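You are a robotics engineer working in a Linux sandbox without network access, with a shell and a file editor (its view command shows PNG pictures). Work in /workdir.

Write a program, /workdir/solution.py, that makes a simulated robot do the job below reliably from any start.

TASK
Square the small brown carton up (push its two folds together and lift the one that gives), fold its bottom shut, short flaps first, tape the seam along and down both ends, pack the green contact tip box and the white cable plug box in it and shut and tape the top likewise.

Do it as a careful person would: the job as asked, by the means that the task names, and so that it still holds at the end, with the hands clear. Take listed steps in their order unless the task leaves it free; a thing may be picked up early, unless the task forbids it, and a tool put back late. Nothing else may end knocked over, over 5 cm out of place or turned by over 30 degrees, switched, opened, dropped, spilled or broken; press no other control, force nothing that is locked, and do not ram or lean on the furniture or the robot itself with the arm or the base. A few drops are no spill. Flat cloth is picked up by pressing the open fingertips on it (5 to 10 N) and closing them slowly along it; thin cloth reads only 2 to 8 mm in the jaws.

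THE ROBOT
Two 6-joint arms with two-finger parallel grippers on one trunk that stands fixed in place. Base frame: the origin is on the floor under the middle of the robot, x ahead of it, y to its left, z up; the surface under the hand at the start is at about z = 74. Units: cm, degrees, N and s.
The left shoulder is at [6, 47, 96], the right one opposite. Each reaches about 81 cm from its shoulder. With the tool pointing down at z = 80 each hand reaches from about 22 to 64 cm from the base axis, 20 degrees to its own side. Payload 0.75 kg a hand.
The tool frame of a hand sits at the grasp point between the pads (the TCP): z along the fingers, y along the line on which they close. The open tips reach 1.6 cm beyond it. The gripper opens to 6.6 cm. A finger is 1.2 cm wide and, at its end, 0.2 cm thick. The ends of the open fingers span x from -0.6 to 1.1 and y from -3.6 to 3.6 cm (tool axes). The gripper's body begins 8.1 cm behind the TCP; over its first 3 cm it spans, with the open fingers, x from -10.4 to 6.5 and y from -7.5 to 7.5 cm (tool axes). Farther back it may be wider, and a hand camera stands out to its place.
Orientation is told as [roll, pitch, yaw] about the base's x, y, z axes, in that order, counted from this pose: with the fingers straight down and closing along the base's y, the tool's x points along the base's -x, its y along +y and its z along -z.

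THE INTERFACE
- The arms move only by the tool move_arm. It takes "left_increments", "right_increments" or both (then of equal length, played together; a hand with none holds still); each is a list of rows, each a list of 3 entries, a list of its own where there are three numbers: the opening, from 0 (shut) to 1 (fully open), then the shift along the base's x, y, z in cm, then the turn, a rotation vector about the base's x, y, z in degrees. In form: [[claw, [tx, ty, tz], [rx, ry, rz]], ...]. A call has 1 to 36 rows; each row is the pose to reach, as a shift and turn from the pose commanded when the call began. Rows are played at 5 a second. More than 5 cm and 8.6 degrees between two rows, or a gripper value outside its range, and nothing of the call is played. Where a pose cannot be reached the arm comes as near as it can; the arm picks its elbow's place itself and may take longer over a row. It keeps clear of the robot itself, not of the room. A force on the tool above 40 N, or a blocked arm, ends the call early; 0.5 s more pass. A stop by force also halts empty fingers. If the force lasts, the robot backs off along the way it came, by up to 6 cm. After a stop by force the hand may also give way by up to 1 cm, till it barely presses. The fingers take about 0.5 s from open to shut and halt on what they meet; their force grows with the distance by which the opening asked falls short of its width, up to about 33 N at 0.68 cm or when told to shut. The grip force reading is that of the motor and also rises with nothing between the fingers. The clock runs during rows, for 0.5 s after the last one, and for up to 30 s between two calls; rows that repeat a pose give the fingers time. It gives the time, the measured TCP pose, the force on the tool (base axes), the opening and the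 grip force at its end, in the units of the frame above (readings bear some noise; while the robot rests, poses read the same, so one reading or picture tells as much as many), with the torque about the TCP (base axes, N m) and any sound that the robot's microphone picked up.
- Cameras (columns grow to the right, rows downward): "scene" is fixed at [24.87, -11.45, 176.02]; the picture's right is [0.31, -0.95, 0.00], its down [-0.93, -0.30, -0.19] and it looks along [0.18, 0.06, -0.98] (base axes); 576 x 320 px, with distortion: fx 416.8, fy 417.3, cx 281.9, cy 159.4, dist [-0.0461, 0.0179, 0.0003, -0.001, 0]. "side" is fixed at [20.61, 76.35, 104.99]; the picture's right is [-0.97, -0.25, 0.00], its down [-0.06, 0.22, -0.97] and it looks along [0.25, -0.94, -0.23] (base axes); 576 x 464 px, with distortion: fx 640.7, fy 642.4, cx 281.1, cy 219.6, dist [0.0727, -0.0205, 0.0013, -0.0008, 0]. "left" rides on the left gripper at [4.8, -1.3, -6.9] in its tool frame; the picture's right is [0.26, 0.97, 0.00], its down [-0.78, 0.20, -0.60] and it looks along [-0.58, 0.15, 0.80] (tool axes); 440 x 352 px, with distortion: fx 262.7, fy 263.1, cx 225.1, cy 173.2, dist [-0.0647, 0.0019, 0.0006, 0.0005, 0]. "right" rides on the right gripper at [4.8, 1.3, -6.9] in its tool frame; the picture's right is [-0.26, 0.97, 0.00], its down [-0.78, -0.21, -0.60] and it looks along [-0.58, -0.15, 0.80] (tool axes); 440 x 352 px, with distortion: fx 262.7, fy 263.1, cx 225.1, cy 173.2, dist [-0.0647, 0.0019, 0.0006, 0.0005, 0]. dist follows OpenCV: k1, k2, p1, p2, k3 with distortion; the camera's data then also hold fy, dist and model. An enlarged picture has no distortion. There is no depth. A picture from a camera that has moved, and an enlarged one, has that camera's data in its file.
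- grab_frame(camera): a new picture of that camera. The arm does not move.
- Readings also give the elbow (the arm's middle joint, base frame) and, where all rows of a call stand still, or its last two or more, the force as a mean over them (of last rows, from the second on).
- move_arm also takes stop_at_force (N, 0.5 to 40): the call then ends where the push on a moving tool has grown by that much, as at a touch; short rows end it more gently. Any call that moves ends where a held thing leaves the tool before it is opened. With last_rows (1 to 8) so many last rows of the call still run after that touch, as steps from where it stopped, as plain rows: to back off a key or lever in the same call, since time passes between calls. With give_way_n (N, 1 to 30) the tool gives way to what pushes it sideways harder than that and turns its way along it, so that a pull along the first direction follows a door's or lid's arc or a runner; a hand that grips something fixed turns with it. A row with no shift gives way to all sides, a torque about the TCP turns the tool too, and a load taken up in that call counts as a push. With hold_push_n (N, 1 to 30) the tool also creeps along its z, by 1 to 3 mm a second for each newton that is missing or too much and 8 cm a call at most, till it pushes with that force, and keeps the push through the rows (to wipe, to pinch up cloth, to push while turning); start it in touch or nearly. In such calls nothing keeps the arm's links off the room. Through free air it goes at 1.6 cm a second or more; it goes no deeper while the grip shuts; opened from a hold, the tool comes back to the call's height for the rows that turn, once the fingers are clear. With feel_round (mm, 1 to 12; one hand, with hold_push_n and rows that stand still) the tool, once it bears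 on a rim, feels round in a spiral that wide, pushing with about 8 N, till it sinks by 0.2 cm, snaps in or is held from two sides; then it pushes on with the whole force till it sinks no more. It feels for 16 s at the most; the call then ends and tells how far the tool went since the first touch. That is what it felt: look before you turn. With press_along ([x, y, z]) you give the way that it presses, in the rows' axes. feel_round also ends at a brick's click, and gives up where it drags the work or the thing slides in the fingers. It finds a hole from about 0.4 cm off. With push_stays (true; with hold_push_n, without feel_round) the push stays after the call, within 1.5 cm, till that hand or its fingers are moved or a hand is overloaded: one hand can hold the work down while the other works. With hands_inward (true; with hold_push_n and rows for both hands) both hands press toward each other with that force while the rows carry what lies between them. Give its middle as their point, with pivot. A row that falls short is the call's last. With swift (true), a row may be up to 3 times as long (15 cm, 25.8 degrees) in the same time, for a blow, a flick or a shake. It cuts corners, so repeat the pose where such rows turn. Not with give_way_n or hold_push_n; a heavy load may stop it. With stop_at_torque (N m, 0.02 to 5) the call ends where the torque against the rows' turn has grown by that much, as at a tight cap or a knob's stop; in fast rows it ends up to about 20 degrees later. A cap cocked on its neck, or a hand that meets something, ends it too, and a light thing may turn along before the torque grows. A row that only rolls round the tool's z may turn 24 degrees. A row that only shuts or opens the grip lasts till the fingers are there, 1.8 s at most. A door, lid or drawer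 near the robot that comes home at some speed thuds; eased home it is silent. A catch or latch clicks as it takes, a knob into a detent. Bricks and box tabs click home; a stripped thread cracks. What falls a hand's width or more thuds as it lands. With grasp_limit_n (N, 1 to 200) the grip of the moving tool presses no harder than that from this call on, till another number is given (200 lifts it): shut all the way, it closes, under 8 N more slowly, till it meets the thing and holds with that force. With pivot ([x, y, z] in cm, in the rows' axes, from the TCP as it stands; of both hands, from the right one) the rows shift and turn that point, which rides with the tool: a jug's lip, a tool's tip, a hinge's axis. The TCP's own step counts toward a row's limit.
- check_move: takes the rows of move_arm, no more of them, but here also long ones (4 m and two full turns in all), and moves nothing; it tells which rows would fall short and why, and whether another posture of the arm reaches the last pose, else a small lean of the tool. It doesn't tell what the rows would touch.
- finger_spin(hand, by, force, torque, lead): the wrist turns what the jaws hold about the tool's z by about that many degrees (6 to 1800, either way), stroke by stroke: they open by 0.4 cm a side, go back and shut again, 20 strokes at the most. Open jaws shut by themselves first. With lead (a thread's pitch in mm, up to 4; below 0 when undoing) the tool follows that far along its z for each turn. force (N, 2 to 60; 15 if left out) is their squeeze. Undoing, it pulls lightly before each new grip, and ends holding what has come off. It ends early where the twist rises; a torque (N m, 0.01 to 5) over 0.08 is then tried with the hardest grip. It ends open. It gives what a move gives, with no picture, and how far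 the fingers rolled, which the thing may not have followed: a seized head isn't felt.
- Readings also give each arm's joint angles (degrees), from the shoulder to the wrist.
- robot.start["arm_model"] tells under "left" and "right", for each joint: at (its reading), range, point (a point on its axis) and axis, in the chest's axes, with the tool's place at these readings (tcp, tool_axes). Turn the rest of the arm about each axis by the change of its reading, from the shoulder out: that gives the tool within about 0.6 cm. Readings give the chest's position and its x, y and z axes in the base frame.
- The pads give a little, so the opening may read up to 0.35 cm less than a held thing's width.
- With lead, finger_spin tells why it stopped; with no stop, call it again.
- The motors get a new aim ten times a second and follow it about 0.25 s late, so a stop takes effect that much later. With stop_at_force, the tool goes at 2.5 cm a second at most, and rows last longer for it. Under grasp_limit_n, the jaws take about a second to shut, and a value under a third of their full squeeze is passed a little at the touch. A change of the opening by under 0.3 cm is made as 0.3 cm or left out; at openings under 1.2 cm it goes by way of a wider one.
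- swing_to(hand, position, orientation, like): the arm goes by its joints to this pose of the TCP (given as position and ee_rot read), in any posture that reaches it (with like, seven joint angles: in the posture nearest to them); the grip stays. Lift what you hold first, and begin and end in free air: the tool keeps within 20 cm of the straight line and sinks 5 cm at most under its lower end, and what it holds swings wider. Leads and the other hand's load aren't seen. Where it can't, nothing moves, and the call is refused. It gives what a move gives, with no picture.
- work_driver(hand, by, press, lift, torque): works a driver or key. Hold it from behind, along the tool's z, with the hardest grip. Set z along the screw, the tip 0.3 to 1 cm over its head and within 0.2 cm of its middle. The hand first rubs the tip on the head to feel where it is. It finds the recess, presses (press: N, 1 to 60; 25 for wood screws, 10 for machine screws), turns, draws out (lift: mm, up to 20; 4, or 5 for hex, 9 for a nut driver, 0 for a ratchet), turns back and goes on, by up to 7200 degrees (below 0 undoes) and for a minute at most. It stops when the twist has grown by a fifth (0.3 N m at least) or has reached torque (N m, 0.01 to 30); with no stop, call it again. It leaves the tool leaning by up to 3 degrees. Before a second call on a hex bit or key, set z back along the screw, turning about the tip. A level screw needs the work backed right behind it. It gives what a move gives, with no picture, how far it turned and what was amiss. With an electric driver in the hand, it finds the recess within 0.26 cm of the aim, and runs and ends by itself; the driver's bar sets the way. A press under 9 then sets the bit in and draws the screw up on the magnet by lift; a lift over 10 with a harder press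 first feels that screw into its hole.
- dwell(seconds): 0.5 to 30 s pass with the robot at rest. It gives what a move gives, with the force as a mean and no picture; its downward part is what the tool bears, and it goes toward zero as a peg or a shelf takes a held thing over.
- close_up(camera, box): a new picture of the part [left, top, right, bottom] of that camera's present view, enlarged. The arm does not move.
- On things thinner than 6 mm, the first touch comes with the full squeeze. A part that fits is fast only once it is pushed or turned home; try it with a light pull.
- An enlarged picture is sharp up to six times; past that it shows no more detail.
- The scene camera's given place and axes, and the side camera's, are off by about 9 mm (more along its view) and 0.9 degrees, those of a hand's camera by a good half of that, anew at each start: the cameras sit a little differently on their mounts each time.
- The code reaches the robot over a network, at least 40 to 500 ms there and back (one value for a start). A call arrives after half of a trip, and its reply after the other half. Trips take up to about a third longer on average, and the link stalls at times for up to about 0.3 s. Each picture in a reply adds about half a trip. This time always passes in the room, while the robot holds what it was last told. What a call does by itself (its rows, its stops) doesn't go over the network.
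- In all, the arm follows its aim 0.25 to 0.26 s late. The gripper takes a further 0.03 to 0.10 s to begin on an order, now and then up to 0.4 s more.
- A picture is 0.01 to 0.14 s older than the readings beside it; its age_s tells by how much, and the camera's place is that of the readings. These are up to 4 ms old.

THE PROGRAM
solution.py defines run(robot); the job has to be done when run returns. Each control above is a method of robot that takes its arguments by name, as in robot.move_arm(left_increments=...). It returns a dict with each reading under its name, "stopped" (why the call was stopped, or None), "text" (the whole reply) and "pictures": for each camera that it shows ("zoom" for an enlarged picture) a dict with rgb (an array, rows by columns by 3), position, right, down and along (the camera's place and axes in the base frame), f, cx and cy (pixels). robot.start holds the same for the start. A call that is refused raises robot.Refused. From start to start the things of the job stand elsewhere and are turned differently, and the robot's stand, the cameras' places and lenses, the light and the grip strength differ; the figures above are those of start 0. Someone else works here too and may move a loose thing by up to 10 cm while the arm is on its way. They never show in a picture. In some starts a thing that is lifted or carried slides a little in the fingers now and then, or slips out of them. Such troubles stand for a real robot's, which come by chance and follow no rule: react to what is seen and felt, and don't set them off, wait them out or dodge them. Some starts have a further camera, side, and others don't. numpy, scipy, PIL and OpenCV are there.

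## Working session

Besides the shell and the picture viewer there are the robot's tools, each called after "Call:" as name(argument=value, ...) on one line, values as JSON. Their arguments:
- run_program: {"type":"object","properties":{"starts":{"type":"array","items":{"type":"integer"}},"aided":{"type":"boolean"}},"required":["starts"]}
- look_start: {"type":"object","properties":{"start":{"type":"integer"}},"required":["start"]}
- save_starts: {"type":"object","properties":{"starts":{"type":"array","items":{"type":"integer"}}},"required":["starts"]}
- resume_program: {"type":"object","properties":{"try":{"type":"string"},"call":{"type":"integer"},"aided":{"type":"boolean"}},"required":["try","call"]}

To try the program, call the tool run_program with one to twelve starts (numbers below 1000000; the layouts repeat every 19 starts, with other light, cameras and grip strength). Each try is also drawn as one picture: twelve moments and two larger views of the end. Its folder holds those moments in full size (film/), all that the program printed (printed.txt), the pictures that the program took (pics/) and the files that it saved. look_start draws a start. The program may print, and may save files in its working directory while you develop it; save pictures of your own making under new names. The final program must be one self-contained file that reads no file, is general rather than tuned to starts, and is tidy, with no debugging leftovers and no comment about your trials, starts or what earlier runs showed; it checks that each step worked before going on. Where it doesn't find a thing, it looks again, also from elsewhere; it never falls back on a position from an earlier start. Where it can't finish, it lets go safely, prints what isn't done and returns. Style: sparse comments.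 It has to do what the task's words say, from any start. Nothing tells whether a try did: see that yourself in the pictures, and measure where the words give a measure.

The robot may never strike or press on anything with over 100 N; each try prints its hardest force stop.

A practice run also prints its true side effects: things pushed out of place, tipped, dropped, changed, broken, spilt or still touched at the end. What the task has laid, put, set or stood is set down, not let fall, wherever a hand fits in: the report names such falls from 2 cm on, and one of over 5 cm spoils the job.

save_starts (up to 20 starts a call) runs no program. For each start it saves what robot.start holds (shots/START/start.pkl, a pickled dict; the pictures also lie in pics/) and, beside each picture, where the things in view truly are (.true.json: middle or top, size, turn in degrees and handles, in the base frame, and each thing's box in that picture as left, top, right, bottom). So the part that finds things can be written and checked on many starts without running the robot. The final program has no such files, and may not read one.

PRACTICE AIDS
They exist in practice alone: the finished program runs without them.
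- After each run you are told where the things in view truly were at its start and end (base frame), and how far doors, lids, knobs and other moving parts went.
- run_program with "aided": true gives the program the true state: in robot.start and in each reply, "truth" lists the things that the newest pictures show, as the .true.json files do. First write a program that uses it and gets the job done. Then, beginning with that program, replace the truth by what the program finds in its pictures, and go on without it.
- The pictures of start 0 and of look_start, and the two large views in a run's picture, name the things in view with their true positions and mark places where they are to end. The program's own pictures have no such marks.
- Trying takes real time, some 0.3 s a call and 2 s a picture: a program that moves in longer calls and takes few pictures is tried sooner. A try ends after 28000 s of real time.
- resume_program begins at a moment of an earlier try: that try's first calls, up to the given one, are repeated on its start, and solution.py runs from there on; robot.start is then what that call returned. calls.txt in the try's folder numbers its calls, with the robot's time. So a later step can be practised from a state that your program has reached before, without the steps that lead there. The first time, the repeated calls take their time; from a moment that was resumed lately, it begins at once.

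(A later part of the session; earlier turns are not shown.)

```bash
cd /workdir && cat src/a_geom.py src/b_arm.py
```

```text
"""Erect a flat carton, shut and tape its bottom, pack two boxes in it, shut and tape its top.

Units are cm, degrees and N, in the robot's base frame.
"""
import re
from collections import namedtuple
from contextlib import contextmanager, suppress
from copy import copy
from functools import cached_property
from itertools import groupby, product

import cv2
import numpy as np
from scipy.optimize import least_squares, minimize
from scipy.spatial.transform import Rotation

X, Y, Z = np.eye(3)
DOWN = np.diag([-1.0, 1.0, -1.0])
TABLE = 74.0
PLATFORM = np.array([18.0, 62.0, 83.3])  # front, side and top of the plate that the arms stand on
TIP, OPEN = 1.6, 6.6
BOARD = 0.35

Pose = namedtuple("Pose", "p R opening q", defaults=[None, None])


class Trouble(Exception):
    """A step did not work."""


@contextmanager
def carrying_on():
    """For a step that is tried again if it does not work."""
    try:
        yield
    except Trouble as trouble:
        print(f"Trying again: {trouble}.")
        log("  RETRY", trouble, '>'.join(f.name for f in traceback.extract_tb(trouble.__traceback__)[1:]))


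def vec(*values):
    return np.array(values, float)


def unit(v):
    return np.asarray(v, float) / np.linalg.norm(v)


def sin(angle):
    return np.sin(np.radians(angle))


def cos(angle):
    return np.cos(np.radians(angle))


def wrap(angle, period=360):
    return (angle + period / 2) % period - period / 2


def heading(angle):
    return vec(cos(angle), sin(angle), 0)


def bearing(v):
    return np.degrees(np.arctan2(v[1], v[0]))


def rot(axis, angle):
    return cv2.Rodrigues(unit(axis) * np.radians(angle))[0]


def from_rotvec(v):
    return cv2.Rodrigues(np.radians(np.asarray(v, float)))[0]


def to_rotvec(R):
    return np.degrees(Rotation.from_matrix(R).as_rotvec())


def aim(azimuth, lean, roll=0):
    """Fingers leaning from straight down toward azimuth; at roll 0 the bracket is on that side."""
    return rot(Z, azimuth) @ rot(Y, -lean) @ DOWN @ rot(Z, roll)


def by_tip(tip, R, opening=None):
    return Pose(tip - TIP * R[:, 2], R, opening)


def by_corner(corner, R, opening=None):
    """Pose with the lower corner of the leaning fingertips at a point."""
    return Pose(corner - R @ vec(1.1, 0, TIP), R, opening)


def shifted(pose, shift, opening=None):
    return Pose(pose.p + shift, pose.R, opening)


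def backed(pose, distance, opening=None):
    return shifted(pose, -distance * pose.R[:, 2], opening)


def steps_between(a, b, speed, turn):
    most = max(np.linalg.norm(b.p - a.p) / speed, np.linalg.norm(to_rotvec(b.R @ a.R.T)) / turn)
    return max(1, int(np.ceil(most - 1e-6)))


def between(a, b, steps):
    turn = to_rotvec(b.R @ a.R.T)
    return [Pose(a.p + (b.p - a.p) * t, from_rotvec(turn * t) @ a.R, b.opening)
            for t in np.arange(1, steps) / steps] + [b]


# ---------------------------------------------------------------- arms

LIMITS = vec([-130, 130], [-104, 70], [2, 162], [-175, 175], [-105, 126], [-175, 175])
UPPER_ARM, FOREARM, WRIST = vec(5.955, 0, 30), 30.0, 20.0
FLANGE = rot(Y, -90) @ DOWN
FRICTION = vec(0.25, 0.95, 0.62, 0.37, 0.42, 0.37)  # degrees that a moving joint trails by
COMPLIANCE = vec(0.31, 0.55, 0.3, 0.78, 0.5, 1.5)  # degrees per N m
SAG = (3.8 * Z, vec(0, 0, -12))
# Outline of the gripper in its tool frame: tips, rail, camera, bracket, motor.
OUTLINE = vec([0, 3.6, 1.6], [0, -3.6, 1.6], [0, 7.5, -8.5], [0, -7.5, -8.5], [0, 7.5, -11],
              [0, -7.5, -11], [6.5, 0, -7], [-10.4, 0, -8.5], [-10.4, 0, -13], [3, 0, -20], [-3, 0, -20])


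def leeway(q):
    """How far joints are from their limits and from the straight wrist."""
    return min((q - LIMITS[:, 0]).min(), (LIMITS[:, 1] - q).min(), 1.5 * (abs(q[4]) - 6))


class Hand:
    """One arm. Poses and joints are the true ones; only `reading` and `command` are the motors'."""

    def __init__(self, name, readings):
        self.name = name
        self.side = 1 if name == "right" else -1
        self.shoulder = vec(*readings["chest position"]) + readings["arm_model"][name]["point"][1]
        self.offsets, self.bias = np.zeros(6), np.zeros(6)
        self.opening, self.push, self.interrupted = OPEN, None, None
        self.free()
        self.read(readings)
        self.lose_command(self.reading)

    def take(self, thing, weight, centre, solid=OUTLINE):
        """Allow from now on for a thing in the fingers, told in the tool's frame."""
        self.busy, self.holds, self.load, self.outline = True, thing, (weight * Z, centre), np.vstack([OUTLINE, solid])

    def free(self):
        self.busy, self.holds, self.load, self.outline = False, None, None, OUTLINE

    def read(self, readings):
        turn = Rotation.from_euler("xyz", readings[self.name + "_ee_rot"], degrees=True)
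        self.reading = Pose(vec(*readings[self.name + "_position"]), turn.as_matrix() @ DOWN)
        self.motors = np.delete(vec(*readings[self.name + "_joint angles"]), 2)
        self.width, self.force = readings[self.name + "_grip_width"], vec(*readings[self.name + "_ft_force"])

    @property
    def at(self):
        return self.pose_of(self.motors + self.offsets)

    def lose_command(self, guess):
        """The robot has set its commanded pose itself, somewhere near the guess."""
        self.command, self.in_step = guess, False
        self.restart()

    def restart(self):
        """Plan the next move from where the hand is, not from where it was meant to be."""
        self.goal, self.q = self.at, self.motors + self.offsets
        asked = self.solve(self.command, self.motors)
        lag = 0 if asked is None else asked - self.motors - self.bias - self.give(self.q)
        self.lag = np.clip(lag / FRICTION, -1, 1)

    def chain(self, q):
        base = rot(Z, self.side * q[0])
        elbow = self.shoulder + base @ rot(Y, q[1]) @ UPPER_ARM
        forearm = base @ rot(Y, q[1] + q[2] - 90)
        wrist = elbow + FOREARM * forearm[:, 0]
        rolled = forearm @ rot(X, self.side * q[3])
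        R = rolled @ rot(Y, q[4]) @ rot(X, self.side * q[5]) @ FLANGE
        axes = [self.side * Z, base[:, 1], base[:, 1], self.side * forearm[:, 0], rolled[:, 1], self.side * R[:, 2]]
        points = [self.shoulder, self.shoulder, elbow, wrist, wrist, wrist]
        return Pose(wrist + WRIST * R[:, 2], R), np.array(axes), np.array(points)

    def pose_of(self, q):
        return self.chain(q)[0]

    def stretch(self, pose):
        return np.linalg.norm(pose.p - WRIST * pose.R[:, 2] - self.shoulder)

    def off_platform(self, pose):
        points = pose.p + self.outline @ pose.R.T
        points[:, 1] = np.abs(points[:, 1])
        return (points - PLATFORM).max(axis=1).min()

    def postures(self, pose):
        """The joints for a pose, with the wrist bent one way and the other."""
        d = pose.p - WRIST * pose.R[:, 2] - self.shoulder
        length, upper = np.linalg.norm(d), np.linalg.norm(UPPER_ARM)
        if length > upper + FOREARM - 0.05:
            return []
        rise = np.arctan2(d[2], np.hypot(d[0], d[1]))
        up = rise + np.arccos((upper ** 2 + length ** 2 - FOREARM ** 2) / (2 * upper * length))
        down = rise - np.arccos((FOREARM ** 2 + length ** 2 - upper ** 2) / (2 * FOREARM * length))
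        q2 = 90 - np.degrees(up + np.arctan2(UPPER_ARM[0], UPPER_ARM[2]))
        q3 = 90 - np.degrees(down) - q2
        M = (rot(Z, bearing(d)) @ rot(Y, q2 + q3 - 90)).T @ pose.R @ FLANGE.T
        q5 = np.degrees(np.arccos(np.clip(M[0, 0], -1, 1)))
        q1, q4, q6 = self.side * vec(bearing(d), bearing([-M[2, 0], M[1, 0]]), bearing([M[0, 2], M[0, 1]]))
        return [vec(q1, q2, q3, q4, q5, q6), vec(q1, q2, q3, wrap(q4 + 180), -q5, wrap(q6 + 180))]

    def solve(self, pose, near):
        """The joints for a pose, with the wrist bent the same way as in `near`; None if it is too far."""
        options = self.postures(pose)
        return near + wrap(options[int(near[4] < 0)] - near) if options else None

    def plan(self, path):
        """The leeway that a path leaves, and the posture to begin it in."""
        poses = [path[0]] + [p for a, b in zip(path, path[1:]) for p in between(a, b, steps_between(a, b, 3, 6))]
        reach = 8 * min(min(60.3 - self.stretch(pose), self.off_platform(pose) - 1.7) for pose in poses)
        if reach < 0:
            return reach, None
        options = []
        for first in self.postures(path[0]):
            worst, q = min(reach, 25), first
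            for pose in poses:
                q = self.solve(pose, q)
                worst = min(worst, leeway(q))
            options.append((worst, first))
        return max(options, key=lambda option: min(option[0], 12) + 4 * (option[1][4] * self.q[4] > 0))

    def choose(self, paths, enough=10):
        """The first of the paths that suits the arm well, or else the one that suits it best."""
        best, best_margin = None, 0
        for path in paths:
            margin = self.plan(path)[0]
            if margin > enough:
                return path
            if margin > best_margin:
                best, best_margin = path, margin
        if best is None:
            raise Trouble(f"the {self.name} hand cannot reach its work")
        return best

    def lowest(self, pose):
        return pose.p[2] + (self.outline @ pose.R[2]).min()

    def lift(self, q, floor):
        """Postures that go straight up, as far as reach and wrist allow, till the hand is above a height."""
        way, pose = [q], self.pose_of(q)
        while self.lowest(pose) < floor - 0.1:
            pose = shifted(pose, min(floor - self.lowest(pose), 3.5) * Z)
            while self.stretch(pose) > max(60.6 - 0.6 * len(way), 58.5):
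                pose = shifted(pose, unit((self.shoulder - pose.p + WRIST * pose.R[:, 2]) * vec(1, 1, 0)) / 4)
            q = self.solve(pose, way[-1])
            if leeway(q) < min(leeway(way[-1]), 9) or abs(q[3] - way[-1][3]) > 15:
                q[3:] = way[-1][3:]
            way.append(q)
            pose = self.pose_of(q)
        return way

    def route(self, q, floor, opening=None):
        """Up to the floor, over by the joints, and down to a posture."""
        up, down = self.lift(self.q, floor), self.lift(q, floor)[::-1]
        steps = int(np.abs((down[0] - up[-1]) * vec(1, 1, 1, 0.8, 0.8, 0.6)).max() / 3.5) + 1
        over = np.linspace(up[-1], down[0], steps + 1)[1:-1]
        for joints in over:
            while self.lowest(self.pose_of(joints)) < floor - 1:
                joints[1] -= 0.5
        return ([self.pose_of(joints)._replace(q=joints) for joints in up[1:]]
                + [self.pose_of(joints)._replace(opening=opening, q=joints) for joints in (*over, *down, q, q)])

    def leg(self, target, steps):
        if target.q is None:
            return between(self.goal, target, steps)
        return [self.pose_of(q)._replace(opening=target.opening, q=q) for q in np.linspace(self.q, target.q, steps + 1)[1:]]

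    def torques(self, q, force, point):
        pose, axes, points = self.chain(q)
        return (np.cross(pose.p + pose.R @ point - points, force) * axes).sum(axis=1) / 100

    def give(self, q, push=None):
        loads = [load for load in (SAG, self.load, push) if load is not None]
        return COMPLIANCE * sum(self.torques(q, *load) for load in loads)

    def advance(self, pose, push):
        """Take the pose as the goal; returns the command that allows for the joints' friction and give."""
        q = self.solve(pose, self.q) if pose.q is None else pose.q
        if q is None:
            raise Trouble(f"the {self.name} hand cannot reach {np.round(pose.p)}")
        self.lag = np.clip(self.lag + (q - self.q) / 0.12, -1, 1)
        self.goal, self.q, self.push, self.interrupted = Pose(pose.p, pose.R), q, push, None
        if pose.opening is not None:
            self.opening = pose.opening
        asked = q - self.offsets + self.bias + FRICTION * self.lag + self.give(q, push)
        return self.pose_of(asked)._replace(opening=self.opening)


class Arms:
    def __init__(self, robot):
        self.robot = robot
        self.left, self.right = Hand("left", robot.start), Hand("right", robot.start)
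        self.rips = 0

    def call(self, control, **arguments):
        try:
            reply = getattr(self.robot, control)(**arguments)
        except self.robot.Refused as refusal:
            raise Trouble(f"the robot refused a move ({refusal})") from None
        self.left.read(reply)
        self.right.read(reply)
        self.rips += sum(line.count("rip") for line in reply["text"].splitlines() if line.startswith("heard"))
        return reply

    def rows_for(self, paths, speed, turn, push):
        """Commands for each hand, and for each row the number of the pose that it leads to."""
        rows, numbers = {hand: [hand.command] for hand in paths}, []
        for number in range(max(map(len, paths.values()))):
            targets = {hand: path[min(number, len(path) - 1)] for hand, path in paths.items()}
            steps = max(steps_between(hand.goal, target, speed, turn) for hand, target in targets.items())
            legs = {hand: hand.leg(target, steps) for hand, target in targets.items()}
            for step in range(steps):
                commands = {hand: hand.advance(leg[step], push.get(hand)) for hand, leg in legs.items()}
                parts = max(steps_between(rows[hand][-1], row, 4.8, 8.3) for hand, row in commands.items())
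                for hand, row in commands.items():
                    rows[hand] += between(rows[hand][-1], row, parts)
                numbers += [number] * parts
        return {hand: row[1:] for hand, row in rows.items()}, numbers

    def play(self, rows):
        """One call. If it is cut short harmlessly, returns its last row and whether that row is done with."""
        before = {hand: (hand.reading, hand.width) for hand in (self.left, self.right)}
        reply = self.call("move_arm", **{hand.name + "_increments": [
            [min(row.opening / OPEN, 1), (row.p - hand.command.p).tolist(), to_rotvec(row.R @ hand.command.R.T).tolist()]
            for row in rows[hand]] for hand in rows})
        short = re.search(r"(\w+) hand out of reach.*?row (\d+).*?short by ([\d.]+)", reply["text"])
        if reply["stopped"]:
            for hand, (reading, _) in before.items():
                if hand.busy and (hand not in rows or f"({hand.name} hand" not in reply["stopped"]):
                    hand.interrupted = hand.goal
                hand.lose_command(hand.reading if hand in rows else reading)
            for hand, (_, width) in before.items():
                if hand.opening == 0 and hand.width < width / 2 - 0.02:
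                    hand.free()
                    raise Trouble("a thing slipped out of the fingers")
            if "left the tool" not in reply["stopped"]:
                raise Trouble("the arm was stopped: " + reply["stopped"])
            return int((re.findall(r"row (\d+)", reply["stopped"]) or [1])[0]) - 1, False
        last = int(short[2]) - 1 if short else -1
        for hand in rows:
            hand.command = rows[hand][last]
            if short:
                hand.lose_command(hand.command if hand.name != short[1] or float(short[3]) < 1 else hand.reading)
        return (last, True) if short else None

    def move(self, paths, speed=2.5, turn=5.5, push=None):
        """Lead hands through their lists of poses in step, allowing for the forces that they are to push with."""
        paths = {hand: [path] if isinstance(path, Pose) else path for hand, path in paths.items()}
        push = dict(push or {})
        for _ in range(8):
            for hand in (self.left, self.right):
                # A stop of one arm also takes the other's push away.
                if hand.interrupted and hand not in paths:
                    paths[hand], push[hand] = [hand.interrupted], hand.push
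            rows, numbers = self.rows_for(paths, speed, turn, push)
            for first in range(0, len(numbers), 36):
                cut = self.play({hand: rows[hand][first:first + 36] for hand in paths})
                if cut:
                    break
            else:
                return
            done = numbers[first + cut[0]] + cut[1]
            if done > numbers[-1]:
                return
            paths = {hand: path[min(done, len(path) - 1):] for hand, path in paths.items()}
        raise Trouble("the arm cannot follow its path")

    def press(self, poses, push=None, speed=1.2):
        self.move({hand: [pose] * 2 for hand, pose in poses.items()}, speed, push=push)

    def bear_down(self, hand, pose, reading):
        """Press the fingertips down, harder by degrees, till the force reads so much."""
        for force in range(2, 14, 2):
            self.move({hand: [pose] * 2}, 0.8, push={hand: (-force * Z, TIP * Z)})
            if hand.force[2] > reading:
                return

    def settle(self, *hands, within=0.2):
        """Work off what the hands miss their goals by. For free air only."""
        for _ in range(2):
            off = [hand for hand in hands if np.linalg.norm(hand.at.p - hand.goal.p) > within]
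            if not off:
                return
            for hand in off:
                miss = np.clip(hand.q - hand.motors - hand.offsets, -1.5, 1.5)
                hand.bias, hand.q = hand.bias + miss, hand.q - miss
            self.move({hand: [hand.goal] * 2 for hand in off})

    def grip(self, hand, opening):
        self.move({hand: [hand.goal._replace(opening=opening)] * 4})
        return hand.width

    def swing(self, hand, q):
        """Go by the robot's own joint move, after which the commanded pose is known exactly."""
        pose = hand.pose_of(q - hand.offsets + hand.give(q))
        angles = Rotation.from_matrix(pose.R @ DOWN.T).as_euler("xyz", degrees=True)
        reply = self.call("swing_to", hand=hand.name, position=pose.p.tolist(), orientation=angles.tolist(),
                          like=np.insert(q - hand.offsets, 2, 0).tolist())
        if reply["stopped"]:
            hand.lose_command(hand.reading)
        else:
            hand.command, hand.in_step = pose, True
            hand.restart()

    def flip_wrist(self, hand, q, floor):
        """Plain moves do not get through the straight wrist, so swing through it, high up at the robot's side."""
        straight = vec(0, -30, 100, (hand.q[3] + q[3]) / 2, 14 * np.sign(hand.q[4]), (hand.q[5] + q[5]) / 2)
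        self.move({hand: hand.route(straight, floor)}, 4, 7.5)
        self.swing(hand, straight * vec(1, 1, 1, 1, -1, 1))

    def travel(self, paths, floor):
        """Bring hands to the beginning of their paths, in postures that suit all of the path."""
        routes = {}
        for hand, path in paths.items():
            path = [path] if isinstance(path, Pose) else path
            if np.abs(hand.motors + hand.offsets - hand.q).max() > 20:
                hand.restart()
            q = hand.plan(path)[1]
            if q is None:
                raise Trouble(f"the {hand.name} hand cannot reach {np.round(path[0].p)}")
            if q[4] * hand.q[4] < 0:
                self.flip_wrist(hand, q, floor)
            routes[hand], hand.bias = hand.route(q, floor, path[0].opening), np.zeros(6)
        if routes:
            self.move(routes, 4, 7.5)
        for hand, route in routes.items():
            if not hand.in_step:
                with suppress(Trouble):
                    self.swing(hand, route[-1].q)
```

```bash
cd /workdir && cat src/c_eye.py
```

```text
# ---------------------------------------------------------------- seeing

PER_CM = 3
MAP = np.dstack(np.meshgrid(np.arange(10, 85, 1 / PER_CM), np.arange(-95, 55, 1 / PER_CM), 0, indexing="ij"))


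def block(x, y, z):
    return vec(*[(i, j, k) for i in x for j in y for k in z])


def drum(radius, z):
    return vec(*[radius * heading(angle) + k * Z for angle in range(0, 360, 15) for k in z])


def footprint(solids, border=0.0, origin=MAP[0, 0], shape=MAP.shape[:2]):
    """Mask on the map of convex solids seen from above."""
    mask = np.zeros(shape, np.uint8)
    for corners in solids:
        pixels = (corners - origin)[:, 1::-1] * PER_CM * 16
        cv2.fillConvexPoly(mask, cv2.convexHull(pixels.astype(np.int32)), 1, shift=4)
    return cv2.distanceTransform(1 - mask, cv2.DIST_L2, 3) <= border * PER_CM


def stencil(solids, border=0.0):
    """Footprint about the origin, to be slid over the map."""
    reach = int(np.linalg.norm(np.vstack(solids)[:, :2], axis=1).max() + border + 1)
    return footprint(solids, border, vec(-reach, -reach, 0), (2 * reach * PER_CM + 1,) * 2)


def share(mask, shape):
    """For each place on the map, how much of the stencil the mask covers."""
    return cv2.filter2D(mask.astype(np.float32), -1, (shape / shape.sum()).astype(np.float32), borderType=cv2.BORDER_CONSTANT)


class View:
    """A picture and the place of the camera that took it."""

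    def __init__(self, picture):
        self.rgb = picture["rgb"]
        self.axes = np.column_stack([picture[k] for k in ("right", "down", "along")])
        self.position = vec(*picture["position"])
        self.focal = vec(picture["f"], picture.get("fy") or picture["f"])
        self.middle = vec(picture["cx"], picture["cy"])
        self.bend = np.zeros(5) if picture.get("dist") is None else vec(*picture["dist"])
        self.size = self.rgb.shape[1::-1]

    @cached_property
    def colours(self):
        return Colours(self.rgb)

    def moved(self, R, position):
        view = copy(self)
        view.axes, view.position = R @ self.axes, position
        return view

    def slopes_of(self, points):
        local = (points - self.position) @ self.axes
        return local[..., :2] / np.maximum(local[..., 2:], 1)

    def slopes_at(self, pixels):
        flat = (pixels - self.middle) / self.focal
        return cv2.undistortPoints(flat.reshape(-1, 1, 2), np.eye(3), self.bend).reshape(flat.shape)

    def project(self, points):
        flat = self.slopes_of(points)
        r2 = np.minimum((flat ** 2).sum(axis=-1, keepdims=True), 2)
        return self.middle + self.focal * flat * (1 + self.bend[0] * r2 + self.bend[1] * r2 ** 2)

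    def scale(self, point):
        return self.focal[0] / max((point - self.position) @ self.axes[:, 2], 1)

    def from_above(self, height):
        """Colours of the picture, laid out on the map at this height."""
        return Colours(sample(self.rgb, self.project(MAP + height * Z)))

    def fill(self, solids):
        """Mask of convex solids, each given by its corners."""
        mask = np.zeros(self.size[::-1], np.uint8)
        for corners in solids:
            cv2.fillConvexPoly(mask, cv2.convexHull((self.project(corners) * 16).astype(np.int32)), 1, shift=4)
        return mask > 0

    def agreement(self, thing, place):
        """Grows with how much of a thing's colour its outline takes in, and falls with the bare table in it."""
        inside = self.fill(thing.at(place))
        return int(getattr(self.colours, thing.colour)[inside].sum()) - 3 * int(self.colours.blue[inside].sum())

    def match(self, solids, rays):
        """For each ray, the two corners (numbered through all solids) of the outline's nearest side that faces its way."""
        gaps, ends, first = [], [], 0
        for corners in solids:
            seen = self.slopes_of(corners)
            hull = cv2.convexHull(seen.astype(np.float32), returnPoints=False)[:, 0]
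            sides = np.column_stack([hull, np.roll(hull, -1)])
            normals = (seen[sides[:, 1]] - seen[hull])[:, ::-1] * vec(1, -1)
            normals /= np.linalg.norm(normals, axis=1, keepdims=True)
            outside = rays[:, :2] @ normals.T - (seen[hull] * normals).sum(axis=1)
            facing = outside - (rays[:, 2:] @ normals.T < 0.1)
            gaps.append(np.where(outside.max(axis=1) < 0.002, facing.max(axis=1), outside.max(axis=1)))
            ends.append(first + sides[facing.argmax(axis=1)])
            first += len(corners)
        return np.array(ends)[np.argmin(gaps, axis=0), np.arange(len(rays))]

    def misses(self, solids, rays, ends):
        """How far the rays pass outside their sides of the outline, in units of what can be expected."""
        corners = np.vstack(solids)
        a, b = self.slopes_of(corners)[ends.T]
        normals = (b - a)[:, ::-1] * vec(1, -1)
        depth = np.linalg.norm(corners[ends].mean(axis=1) - self.position, axis=1)
        return ((rays[:, :2] - a) * normals).sum(axis=1) / np.linalg.norm(normals, axis=1) / np.hypot(0.6 / self.focal[0], 0.08 / depth)

    def rim(self, thing, solids, slack):
        """Rays to where a thing, near these solids, borders on its backdrop, each with its outward way."""
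        scale = self.scale(solids[0].mean(axis=0))
        core, middle = self.fill(solids), self.project(np.vstack(solids).mean(axis=0))
        near = cv2.distanceTransform((~core).astype(np.uint8), cv2.DIST_L2, 3) < slack * scale
        parts = [part for part in blobs(closed(getattr(self.colours, thing.colour) & near, 5))
                 if (part & core).sum() > 0.1 * part.sum() > 0.6 * scale ** 2]
        steps = np.linspace(-4, 4, 17)
        found = [np.zeros((0, 4))]
        for part in parts:
            line = max(cv2.findContours(part.astype(np.uint8), cv2.RETR_EXTERNAL, cv2.CHAIN_APPROX_NONE)[0], key=len)
            line = line[:, 0].astype(float)
            out = (np.roll(line, -4, axis=0) - np.roll(line, 4, axis=0))[:, ::-1] * vec(-1, 1)
            out /= np.linalg.norm(out, axis=1, keepdims=True) + 1e-9
            across = line[:, None] + steps[:, None] * out[:, None]
            hues = sample(self.colours.hue, across)
            contrast = np.median(self.colours.hue[part], axis=0) - hues[:, -1]
            share = np.einsum("nsc,nc->ns", hues - hues[:, -1:], contrast) / ((contrast ** 2).sum(axis=1)[:, None] + 1e-9)
            crossing = np.clip(2 * np.maximum.accumulate(share[:, ::-1], axis=1) - 0.5, 0, 1).sum(axis=1) / 2
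            clear = sample(getattr(self.colours, thing.backdrop).astype(np.float32), across[:, -1:])[:, 0] > 0.9
            outer = ((line - middle) * out).sum(axis=1) > 0
            rays = np.hstack([self.slopes_at(line + (crossing - 4.25)[:, None] * out), out])
            found.append(rays[clear & outer & (crossing > 1) & (crossing < 7.5)])
        found = np.vstack(found)
        return found[::max(4, int(1.5 * scale))] if len(found) > 15 else found[:0]


def sample(image, pixels):
    return cv2.remap(image, pixels.astype(np.float32), None, cv2.INTER_LINEAR)


class Colours:
    """Masks of the colours, with the light balanced on the blue table top."""

    def __init__(self, rgb):
        smooth = cv2.GaussianBlur(rgb.astype(np.float32), (0, 0), 0.8)
        r, g, b = cv2.split(smooth)
        table = smooth[(b > 1.35 * r + 8) & (b > 1.1 * g) & (b < 1.6 * g)]
        if len(table) > 1000:
            smooth *= np.float32([89, 120, 156]) / np.median(table, axis=0)
            r, g, b = cv2.split(smooth)
        self.warmth = warmth = (r - b) / (r + b + 20)
        self.redness = redness = (r - g) / (r + g + 20)
        self.hue = smooth / (r + g + b + 10)[..., None]
        self.light = np.maximum(np.maximum(r, g), b)
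        self.green = (g - np.maximum(r, b)) / (g + 20) > 0.08
        self.blue = (warmth < -0.13) & (b > g) & (b > 55)
        self.red = (redness > 0.18) & (g - b < 0.22 * (r - g))
        self.fiery = self.red | ((warmth > 0.37) & (redness > 0.1))
        self.warm = (warmth > 0.15) & (redness > 0.06)
        glaring = (warmth > 0.085) & (redness > -0.01) & (self.light > 215)
        self.brown = (glaring | (warmth > 0.13) & (redness > 0.03)) & (warmth < 0.4) & (r > 55) & ~self.red
        self.plain = self.blue | ((warmth < np.where(self.light > 240, 0.02, 0.085)) & (self.light > 100))
        self.white = (np.abs(warmth) < 0.1) & (self.light > 150) & ~self.green


def blobs(mask, clean=3):
    """Masks of the connected parts, largest first."""
    mask = cv2.morphologyEx(mask.astype(np.uint8), cv2.MORPH_OPEN, np.ones((clean, clean), np.uint8))
    _, labels, stats, _ = cv2.connectedComponentsWithStats(mask)
    return [labels == 1 + i for i in np.argsort(-stats[1:, cv2.CC_STAT_AREA])[:20]]


def closed(mask, size):
    disc = cv2.getStructuringElement(cv2.MORPH_ELLIPSE, (size, size))
    return cv2.morphologyEx(mask.astype(np.uint8), cv2.MORPH_CLOSE, disc) > 0


def on_table(place, height=0.0):
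    return vec(place[0], place[1], TABLE + height)


class Thing:
    """Something made of convex solids. Its place is x, y and yaw, then any angles that its shape has."""
    backdrop, least_fit, tolerance = "blue", 0.7, 0.2

    def __init__(self, name, colour, *solids):
        self.name, self.colour, self.solids = name, colour, solids
        self.size = np.ptp(np.vstack(solids), axis=0)

    def shape(self):
        return self.solids

    def expect(self, guess):
        """Where to begin a fit, and how far off that may be."""
        return guess, vec(3, 3, 12, 12)[:len(guess)]

    def at(self, place):
        return [corners @ rot(Z, place[2]).T + on_table(place) for corners in self.shape(*place[3:])]


class Box(Thing):
    def __init__(self, name, colour, length, width, height):
        super().__init__(name, colour, block((-length / 2, length / 2), (-width / 2, width / 2), (0, height)))

    def roll_over(self):
        self.__init__(self.name, self.colour, *self.size[[0, 2, 1]])


def turned(corners, axis, angle, about):
    return (corners - about) @ rot(axis, angle).T + about


class Sleeve(Thing):
    """The carton lying on a long wall, from flat to square; its place is the middle of that wall."""

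    def shape(self, angle=2):
        bottom, right, left, top, near_fold, far_fold = self.solids
        shift = 17 * vec(cos(angle) - cos(2), 0, sin(angle) - sin(2))
        return (bottom, turned(right, -Y, angle - 2, vec(12.15, 0, BOARD)), turned(left, -Y, angle - 2, vec(-11.95, 0, BOARD)),
                top + shift, near_fold, far_fold + shift)


class Carton(Thing):
    """The standing carton; x runs along it to the robot's right, y across it away from the robot."""
    backdrop, least_fit, tolerance = "plain", 0.6, 0.35

    def expect(self, guess):
        return vec(*guess[:3], 2, *guess[4:]), vec(3, 3, 12, 4, *np.where(guess[4:] % 90, 12, 2.5))

    def shape(self, skew, far, near, left, right):
        top = self.size[2] * Z
        long_flap, short_flap = block((-11.85, 11.85), (8.5, 8.85), (0, 8.5)), block((12, 12.35), (-8.3, 8.3), (0, 8.3))
        flaps = [turned(long_flap, X, far, 8.5 * Y), turned(long_flap, X, near, 8.5 * Y) * vec(1, -1, 1),
                 turned(short_flap, -Y, right, 12 * X), turned(short_flap, -Y, left, 12 * X) * vec(-1, 1, 1)]
        shear = np.eye(3) + sin(skew) * np.outer(Y, X)
        return [self.solids[0] @ shear] + [(flap + top) @ shear for flap in flaps]


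def panel(x, half, z):
    return vec(*[(i, j, h + k) for i, h in zip(x, z) for j in (-half, half) for k in (0, BOARD)])


FLAT = Sleeve("flat carton", "brown",
              panel((-11.65, 12), 13.65, (0, 0)), panel((12.3, 28.7), 13.37, (0, 0.6)),
              panel((-11.7, 4.7), 13.37, (0.3, 0.95)), panel((5, 28.92), 13.73, (0.95, 1)),
              block((-12.07, 0), (-5, 5), (0, 0.67)), block((17, 29.32), (-5, 5), (0.6, 1.35)))
UPTURNED = Carton("carton", "brown", block((-12.35, 12.35), (-8.85, 8.85), (0, 18.65)))
UPRIGHT = Carton("carton", "brown", block((-12.35, 12.35), (-8.85, 8.85), (0, 10.25)))
GREEN_BOX = Box("green contact tip box", "green", 9.92, 4.96, 3.48)
WHITE_BOX = Box("white cable plug box", "white", 12.54, 5.58, 4.5)
GUN = Thing("tape gun", "fiery", drum(5.3, (0.5, 5.3)), block((-18.4, -5.6), (-3.9, -1.7), (1.2, 4.6)))
ROLLER = vec(10.35, -6.1, 3)
HANGING_GUN = Thing("tape gun", "warm", GUN.solids[0], block((-18.4, -5.6), (-3.8, -1.8), (1.6, 4.6)),
                    np.vstack([drum(1.2, (-2.4, 2.3)) + ROLLER, block((3,), (-3,), (0.6, 5.3))]))


class FallenGun(Thing):
    least_fit, tolerance = 0.42, 0.5

    def __init__(self, pitch, roll):
        solids = [corners @ (rot(Y, -pitch) @ rot(X, roll)).T for corners in HANGING_GUN.solids]
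        super().__init__("tape gun", "warm", *(corners - np.vstack(solids)[:, 2].min() * Z for corners in solids))
        self.pitch = pitch


OVERTURNED_GUN = FallenGun(3, 180)
GUNS_ON_EDGE = FallenGun(22, -90), FallenGun(-49, -90), FallenGun(173, -90)
GUNS = GUN, OVERTURNED_GUN, *GUNS_ON_EDGE


def fit_outlines(scene, start, spread, things, slack):
    """Settings for which the outlines of the solids lie on the rims seen.

    scene(settings) gives a list of views and, for each thing, a list of solids.
    Returns the settings, how unsure each is, and the share of the rims that fit.
    """
    def misses(x):
        views, models = scene(x)
        return np.concatenate([(x - start) / spread] + [views[i].misses(models[k], rays, ends[i, k]) for (i, k), rays in rims.items()])

    def weighed(x):
        found = misses(x)
        found[len(x):] *= np.sqrt(1 / (1 + (found[len(x):] / width) ** 2))
        return found

    x, rims = start, {}
    for width in (12, 6, 3, 2, 2):
        views, models = scene(x)
        if width in (12, 3):
            rims = {(i, k): view.rim(thing, model, slack if width == 12 else 1.5)
                    for i, view in enumerate(views) for k, (thing, model) in enumerate(zip(things, models))}
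            rims = {key: rays for key, rays in rims.items() if len(rays)}
        ends = {(i, k): views[i].match(models[k], rays) for (i, k), rays in rims.items()}
        fit = least_squares(weighed, x, max_nfev=8)
        x = fit.x
    fitting = np.abs(misses(x)[len(x):]) < 3
    return x, np.sqrt(np.diag(np.linalg.inv(fit.jac.T @ fit.jac))), fitting.sum() / (len(fitting) + 1)


def spot(view, thing, yaws, shoulder, near, within):
    """Rough place of a thing, where a patch of its colour and shape lies on the table."""
    angles = () if near is None else near[3:]
    height = np.vstack(thing.shape(*angles))[:, 2].max()
    colours = view.from_above(TABLE + max(0.6 * height, height - 2))
    inside = getattr(colours, thing.colour)
    if isinstance(thing, Carton):
        inside = footprint([MAP[part] for part in blobs(closed(inside, 9), 1)])
    best, top = None, 0.55
    for yaw in yaws if not isinstance(thing, Carton) else near[2] + vec(*yaws):
        solids = thing.at((0, 0, yaw, *angles))
        around = stencil(solids, 2.5)
        core = np.pad(stencil(solids), (len(around) - len(stencil(solids))) // 2)
        score = share(inside, core) + share(0.4 * colours.blue - 0.6 * inside, around & ~core)
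        score[np.linalg.norm(MAP[..., :2] - shoulder[:2], axis=2) > 85] = 0
        if near is not None:
            score[np.linalg.norm(MAP[..., :2] - near[:2], axis=2) > within] = 0
        if score.max() > top:
            best, top = vec(*MAP.reshape(-1, 3)[score.argmax()][:2], yaw, *angles), score.max()
    return best


def on_handle(gun, from_end):
    end, root = gun.solids[1].reshape(2, 4, 3).mean(axis=1)
    return end + from_end * unit(root - end)


def gun_likeness(views, gun, place):
    """Area of the gun's colours inside its outline, less that of the bare table."""
    solids, likeness = gun.at(place), 0
    for view in views:
        whole, handle, colours = view.fill(solids), view.fill(solids[1:2]), view.colours
        pixels = int(colours.red[handle].sum()) + int(colours.fiery[whole].sum()) - int(colours.blue[whole].sum())
        likeness += pixels / view.scale(on_table(place, 4)) ** 2
    return likeness


def spot_gun(view, gun):
    """Rough place of the gun if it lies that way, going by its red handle."""
    guesses = []
    for part in blobs(view.colours.red)[:4]:
        ray = view.axes @ vec(*view.slopes_at(np.argwhere(part).mean(axis=0)[::-1]), 1)
        for handle in (on_handle(gun, 3.5), on_handle(gun, 6.5)):
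            point = view.position + ray * (TABLE + handle[2] - view.position[2]) / ray[2]
            guesses += [vec(*(point - rot(Z, yaw) @ handle)[:2], yaw) for yaw in range(-180, 180, 8) if 15 < point[0] < 85]
    best = max(guesses, key=lambda guess: gun_likeness([view], gun, guess), default=None)
    handle = best is not None and view.fill(gun.at(best)[1:2])
    return best if (handle & view.colours.red).sum() > 0.3 * np.sum(handle) else None


class Eyes:
    """The cameras, placed where they truly are."""

    def __init__(self, arms):
        self.arms = arms
        self.corrections = {name: np.zeros(6) for name in ("left", "right", "scene")}
        self.calibrated = False
        self.overhead = "scene", View(arms.robot.start["pictures"]["scene"]), None

    def shoot(self, camera, box=None):
        """A view as the robot reports it, with the joints of the arm that carries the camera."""
        if box is None:
            picture = self.arms.robot.grab_frame(camera=camera)["pictures"][camera]
        else:
            picture = self.arms.robot.close_up(camera=camera, box=box)["pictures"]["zoom"]
        view, hand = View(picture), getattr(self.arms, camera, None)
        if hand is None:
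            return camera, view, None
        tool = hand.reading
        return camera, view.moved(tool.R.T, (view.position - tool.p) @ tool.R), hand.motors

    def place(self, shot):
        camera, view, motors = shot
        correction = self.corrections[camera]
        view = view.moved(from_rotvec(correction[:3]), view.position + correction[3:])
        if motors is None:
            return view
        hand = getattr(self.arms, camera)
        tool = hand.pose_of(motors + hand.offsets)
        return view.moved(tool.R, tool.p + tool.R @ view.position)

    def view(self, camera):
        return self.place(self.shoot(camera))

    def shoot_round(self, solids, border=5.0):
        """An enlarged overhead picture of these solids."""
        whole, corners = self.place(self.overhead), np.vstack(solids)
        pixels = whole.project(corners)
        border *= whole.scale(corners.mean(axis=0))
        low = np.clip(pixels.min(axis=0) - border, 0, vec(*whole.size) - 30)
        high = np.clip(pixels.max(axis=0) + border, low + 30, whole.size)
        return self.shoot("scene", [int(v) for v in (*low, *high)])

    def locate(self, thing, guess, views):
        """Exact place of a thing that lies near the guess, or None."""
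        start, spread = thing.expect(guess)
        place, unsure, fitting = fit_outlines(lambda x: (views, [thing.at(x)]), start, spread, [thing], 3)
        good = fitting > thing.least_fit / (1 if self.calibrated else 2) and unsure[:2].max() < thing.tolerance and unsure[2] < 1.5
        return vec(*place[:4], *guess[4:]) if good and (np.abs(place - start) < 4 * spread)[:4].all() else None

    def calibrate(self, shots, places):
        """Find the joint offsets and camera mounts that explain all outlines of the things at once."""
        def scene(x):
            self.arms.left.offsets, self.arms.right.offsets = x[:6], x[6:12]
            self.corrections = dict(zip(self.corrections, x[12:30].reshape(3, 6)))
            return [self.place(shot) for shot in shots], [thing.at(p) for thing, p in zip(places, x[30:].reshape(-1, 3))]

        spread = np.concatenate([[0.3, 0.25, 0.25, 1, 0.75, 1] * 2, [0.15, 0.15, 0.15, 0.12, 0.12, 0.2] * 2,
                                 [0.25, 0.25, 0.25, 0.25, 0.25, 0.45], [10] * 3 * len(places)])
        x, unsure, fitting = fit_outlines(scene, np.concatenate([np.zeros(30), *places.values()]), spread, list(places), 5)
        scene(x)
        places.update(zip(places, x[30:].reshape(-1, 3)))
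        self.calibrated = fitting > 0.93 and unsure[[0, 1, 2, 3, 4, 6, 7, 8, 9, 10]].max() < 0.2
        return self.calibrated
```

```bash
cd /workdir && sed -n 1,280p src/d_job.py
```

```text
# ---------------------------------------------------------------- the job

TRIES = 6
BOXES = (GREEN_BOX, WHITE_BOX)
YAWS = {FLAT: range(-130, -49, 4), GREEN_BOX: range(-90, 90, 9), WHITE_BOX: range(-90, 90, 9),
        UPTURNED: range(-40, 41, 5), UPRIGHT: range(-40, 41, 5)}
# Angle of a short flap, and how far from its crease it is pushed.
SHORT_STROKE = ((20, 5.5), (50, 5.3), (75, 4.6), (95, 4.2), (115, 4.7), (132, 5.8))
# The finger that folds the far flap: across the carton, and up from its rim.
LONG_STROKE = ((6.2, 11), (6.2, 5.5), (5.2, 3.5), (3.7, 1.3), (3.3, 0.3))
# The tool in the gun's own frame. Leaning so, the gripper's bracket soon stops the gun's droop.
GUN_HOLD = Pose(vec(-8, -2.8, 2.1), aim(0, 38, 180))
# The roller's way: along the carton, up from its rim, the gun's forward lean; then its push along and up, where it lays tape.
# The leans keep each push nearly in line with the handle, as the gun easily twists in the fingers.
TAPE_WAY = ((17.5, -3.7, -30, 0, 0), (15.5, -4.1, -30, 0, 0),
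            *((13.5, up, -30, -6, 1) for up in (-4.1, -2.3, -0.4)),
            (14, 2.8, -20, 0, 0), (10.7, 3, 3, 0, 0),
            *((along, 1.65, 3, -2, -7) for along in (10.2, *np.arange(7.3, -11, -2))),
            (-12.7, 2.8, 28, 0, 0), (-14.4, 1.8, 65, 0, 0), (-14.3, -0.1, 65, 0, 0),
            *((-13.5, up, 65, 6, 1.5) for up in (-0.1, -1.9, -3.7)),
            (-18.5, -3, 50, 0, 0), (-19, 5, 15, 0, 0))
# The way of the handle's end when a hanging gun is laid down: ahead of and above its last place, and the fingers' lean.
HANDLE_WAY = ((22, 31, 55), (21, 28.5, 55), (16, 27.5, 50), (10, 26, 40), (4, 22, 30), (1, 15, 15), (0, 8, 5), (0, 0, 0))
# After x, y and yaw, a standing carton's place tells its skew and the angles of these flaps.
FAR, NEAR, LEFT, RIGHT = range(4, 8)
UNFOLDED = (0, 0, 0, 0, 0)
# How far the upper end of the carton has been shut.
SLACK, BRACED, LEFT_IN, FAR_IN, NEAR_IN, TAPED = range(6)
# Hand-camera views for calibration: azimuth from the arm's own, lean, roll, distance.
SURVEY = {"left": [(-60, 55, -120, 34), (-50, 45, 165, 34), (-20, 35, -75, 34), (0, 15, -60, 28), (50, 25, 0, 34), (20, 55, -135, 34)],
          "right": [(-90, 45, -135, 34), (-30, 50, -120, 34), (-60, 0, -150, 28), (90, 45, 120, 34), (30, 55, 165, 34), (10, 40, -150, 28)]}


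def looking(point, R, distance):
    """Pose from which the hand's camera sees the point between the open fingers."""
    return Pose(point - R @ (distance * vec(-0.42, 0, 0.9) + vec(4.8, 0, -6.9)), R, OPEN)


def held(droop, twist=0.0, slide=0.0, aside=0.0):
    """The tool in the frame of a gun that has moved in the fingers."""
    return Pose(GUN_HOLD.p + vec(slide, 0, aside), from_rotvec((0, droop, twist)).T @ GUN_HOLD.R)


class Job:
    def __init__(self, robot):
        self.arms = Arms(robot)
        self.eyes = Eyes(self.arms)
        self.left, self.right = self.arms.left, self.arms.right
        self.places = {}
        self.floor = 95
        self.carton, self.folded, self.flaps_knocked = FLAT, SLACK, False
        self.box_lean = 0
        self.gun, self.gun_home, self.handle_width = GUN, None, 0
        self.gun_hold, self.gun_slant = GUN_HOLD, (0, 65, 0)

    def attempt(self, step):
        for _ in range(TRIES - 1):
            with carrying_on():
                return step()
            self.let_go()
        step()

    def withdraw(self, hand):
        hand.free()
        hand.interrupted = None
        with suppress(Trouble):
            opened = hand.at._replace(opening=max(hand.width, 3))
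            self.arms.move({hand: [opened] * 3 + [backed(opened, 7)]}, 1.5)

    def let_go(self):
        """Put down what the hands carry, and take them off the work."""
        with suppress(Trouble):
            if self.left.holds in BOXES:
                self.set_box_down()
            if self.right.holds is GUN:
                self.put_gun_back()
        self.withdraw(self.right)
        self.withdraw(self.left)
        for hand in (self.right, self.left):
            with suppress(Trouble):
                self.rest(hand)

    # ------------------------------------------------------------ looking about

    def rest(self, *hands):
        self.arms.travel({hand: Pose(vec(24, -55 * hand.side, 110), aim(0, 10), OPEN) for hand in hands}, self.floor)

    def lookouts(self, hand):
        """Views of the table: from overhead, then with the hand's camera."""
        yield self.eyes.view("scene")
        for ahead, aside in ((42, 0), (45, 20), (42, -15), (45, 40)):
            yield self.view_of(hand, vec(ahead, hand.shoulder[1] + aside * hand.side, TABLE), [10])

    def search(self, thing):
        hand = self.left if thing in BOXES else self.right
        for view in self.lookouts(hand):
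            for within in (16, np.inf):
                guess = spot(view, thing, YAWS[thing], hand.shoulder, self.places.get(thing), within)
                if guess is not None:
                    place = self.eyes.locate(thing, guess, [view, self.eyes.place(self.eyes.shoot_round(thing.at(guess)))])
                    if place is not None:
                        return place
        raise Trouble(f"cannot find the {thing.name}")

    def make_out_gun(self, view):
        """The likeliest way that the gun lies, its place, and whether that place is exact."""
        guesses = {gun: guess for gun in GUNS if (guess := spot_gun(view, gun)) is not None}
        if not guesses:
            return None, None, False
        gun = max(guesses, key=lambda gun: gun_likeness([view], gun, guesses[gun]))
        views = [view, self.eyes.place(self.eyes.shoot_round(gun.at(guesses[gun])))]
        places = {gun: place for gun in guesses if (place := self.eyes.locate(gun, guesses[gun], views)) is not None}
        guesses.update(places)
        gun = max(guesses, key=lambda gun: gun_likeness(views, gun, guesses[gun]))
        log("  gun lies", GUNS.index(gun), places.get(gun), things(self.arms.robot.truth).get("red tape gun"))
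        return gun, guesses[gun], gun in places

    def find_gun(self):
        """After a fall the gun may lie any way; that takes a closer look."""
        self.rest(self.right)
        for view in self.lookouts(self.right):
            gun, place, exact = self.make_out_gun(view)
            if gun and not (exact and gun is GUN):
                middle = on_table(place, 5) - 4 * heading(place[2])
                gun, place, exact = self.make_out_gun(self.view_of(self.right, middle, (10, 25, -10, 40), 42))
            if exact:
                self.gun, self.places[gun] = gun, place
                return
        raise Trouble("cannot find the tape gun")

    def view_of(self, hand, point, leans, distance=46, azimuths=None):
        path = hand.choose([looking(point, aim(azimuth, lean), distance)]
                           for lean in leans for azimuth in azimuths or [bearing(point - hand.shoulder)])
        self.arms.travel({hand: path}, self.floor)
        return self.eyes.view(hand.name)

    def search_sleeve(self):
        """From overhead alone a lean of its walls looks like a shift, so also look at it from the side."""
        overhead = self.eyes.view("scene")
        guesses = [spot(overhead, FLAT, YAWS[FLAT], self.right.shoulder, vec(0, 0, 0, angle), np.inf) for angle in (88, 65, 40, 8)]
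        guesses = [guess for guess in guesses if guess is not None]
        for lean in (20, 5) if guesses else ():
            view = self.view_of(self.right, np.vstack(FLAT.at(guesses[0])).mean(axis=0), [lean, lean + 12])
            places = [place for guess in guesses if (place := self.eyes.locate(FLAT, guess, [overhead, view])) is not None]
            if places:
                return max(places, key=lambda place: view.agreement(FLAT, place))
        raise Trouble("cannot find the carton")

    def glance(self, thing, *hands):
        """Bring a thing's place up to date without moving. False if it is not seen near its last place."""
        views = [self.eyes.view(hand.name) for hand in hands]
        place = self.eyes.locate(thing, self.places[thing], views) if views and thing in (GUN, *BOXES) else None
        if place is None:
            views.append(self.eyes.place(self.eyes.shoot_round(thing.at(self.places[thing]))))
            place = self.eyes.locate(thing, self.places[thing], views)
        if place is not None:
            self.places[thing] = place
        return place is not None

    def find(self, thing):
        self.rest(*(hand for hand in (self.left, self.right) if not hand.busy))
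        if thing in GUNS:
            self.find_gun()
            if self.gun is not thing:
                raise Trouble("the tape gun has turned over")
            return
        if thing in BOXES:
            with suppress(Trouble):
                self.places[thing] = self.search(thing)
                return
            thing.roll_over()
        self.places[thing] = self.search_sleeve() if thing is FLAT else self.search(thing)

    def is_held(self, thing):
        return thing is self.carton and any(hand.busy and not hand.holds for hand in (self.left, self.right))

    def look(self, thing, *hands):
        if not self.glance(thing, *hands) and not self.is_held(thing):
            self.find(thing)

    def approach(self, thing, plan):
        """Bring hands to the start of the paths that plan() gives, with the thing still where they expect it."""
        trusted, paths = False, plan()
        for _ in range(5):
            self.arms.travel(paths, self.floor)
            expected = self.places[thing]
            seen = self.glance(thing, *paths) or self.is_held(thing)
            if not seen and not trusted:
                self.find(thing)
            last, paths = paths, plan()
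            stayed = all(steps_between(last[hand][0], paths[hand][0], 1.8, 6) == 1 for hand in paths)
            if stayed and (seen or trusted):
                return paths
            if seen and (np.abs(self.places[thing] - expected)[:3] < (0.4, 0.4, 1.5)).all():
                return last
            trusted = stayed
        raise Trouble(f"the {thing.name} does not stay in place")

    def survey(self):
        self.rest(self.left, self.right)
        self.places = {}
        self.places = {thing: self.search(thing) for thing in (FLAT, *BOXES)}
        if not self.calibrate():
            raise Trouble("the hands' cameras do not agree with the overhead one")
        self.places[FLAT] = vec(*self.places[FLAT], 2)
        self.find(GUN)
        self.rest(self.left, self.right)
        self.lay_out()

    def calibrate(self):
        shots = [self.eyes.shoot_round(thing.at(place)) for thing, place in self.places.items()]
        flat, along = on_table(self.places[FLAT]), heading(self.places[FLAT][2])
        middles = {self.left: (flat - 12 * along + sum(on_table(self.places[box]) for box in BOXES)) / 3,
                   self.right: flat + 8.5 * along}
        for hand, middle in middles.items():
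            for azimuth, lean, roll, distance in SURVEY[hand.name]:
                R = aim(bearing(middle - hand.shoulder) + hand.side * azimuth, lean, hand.side * roll)
                pose = looking(middle, R, distance)
                pose = shifted(pose, max(88 - hand.lowest(pose), 0) * Z)
                for _ in range(8):
                    excess = hand.stretch(pose) - np.clip(hand.stretch(pose), 22, 59.5)
                    pose = shifted(pose, 2 * np.sign(excess) * heading(bearing(hand.shoulder - middle)))
                if hand.plan([pose])[0] > 3:
                    self.arms.travel({hand: pose}, 88)
                    shots.append(self.eyes.shoot(hand.name))
            self.rest(hand)
        agreed = self.eyes.calibrate(shots, self.places)
        self.left.restart()
        self.right.restart()
        return agreed

    def lay_out(self):
        """Choose where on the table each stage of the work is done."""
        view = self.eyes.view("scene")
        colours = view.from_above(TABLE)
        taken = view.fill([solid for thing in (FLAT, *BOXES) for solid in thing.at(self.places[thing])])
        covered = cv2.dilate(sample(taken.astype(np.uint8), view.project(MAP + TABLE * Z)), np.ones((7, 7), np.uint8)) > 0
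        top = blobs(closed(colours.blue | covered, 7), 7)[0]
        middle = top[:, (MAP[0, :, 1] > -45) & (MAP[0, :, 1] < 25)]
        self.edge = np.percentile(MAP[middle.argmax(axis=0), 0, 0][middle.any(axis=0)], 30)
        self.free = (top | colours.white) & (MAP[..., 0] > self.edge + 1) & (MAP[..., 0] < max(self.edge + 37, 59))

        x = max(44, self.edge + 12)
        gun_side = np.vstack(GUN.at(self.places[GUN]))[:, 1].max()
        in_reach = self.left.shoulder[1] - 5.6 - np.sqrt(57 ** 2 - (x - self.left.shoulder[0]) ** 2)
        self.flat_place = vec(x, max(gun_side + 48, in_reach) - 12, -90)
        x = max(39, self.edge + 11)
        self.work_place = vec(x, -15, -68)
        self.tape_place = vec(x, 0.35 * (x - 39) - 16, -48)
        self.pack_place = vec(x, self.left.shoulder[1] - np.sqrt(60 ** 2 - (x - self.left.shoulder[0]) ** 2), -80)

    # ------------------------------------------------------------ moving things about

    def carried(self, thing, pose, target):
        """Where a pose on a thing gets to when the thing goes to the target place."""
        place = self.places[thing]
        turn = rot(Z, target[2] - place[2])
        return Pose(on_table(target) + turn @ (pose.p - on_table(place)), turn @ pose.R)

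    def drag(self, hand, thing, plan, opening, above=5):
        """Press the fingertips on a thing and slide it; plan() gives the point to press and the places to pass."""
        def paths():
            point, places = plan()
            touches = (by_tip(point, aim(bearing(point - hand.shoulder), *slant))
                       for slant in ((0, 0), (10, 0), (20, 90), (27, 90))[:2 if opening else 4])
            return {hand: hand.choose([shifted(touch, above * Z, opening), touch, *(self.carried(thing, touch, place) for place in places)]
                                      for touch in touches)}

        def weight(pose):
            """The arm is much stiffer close to its shoulder, so there it gets less to press with."""
            return -np.interp(np.linalg.norm((pose.p - hand.shoulder)[:2]), (32, 52), (2.5, 7)) * Z

        _, touch, *way = self.approach(thing, paths)[hand]
        end = plan()[1][-1]
        self.arms.move({hand: shifted(touch, Z)}, 1.5)
        self.arms.move({hand: touch}, 0.5, push={hand: (weight(touch), TIP * Z)})
        probe("touch" + F())
        for pose in way:
            self.arms.move({hand: pose}, 1.5, push={hand: (3 * unit(pose.p - hand.goal.p) + weight(pose), TIP * Z)})
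        probe("drag" + F())
```

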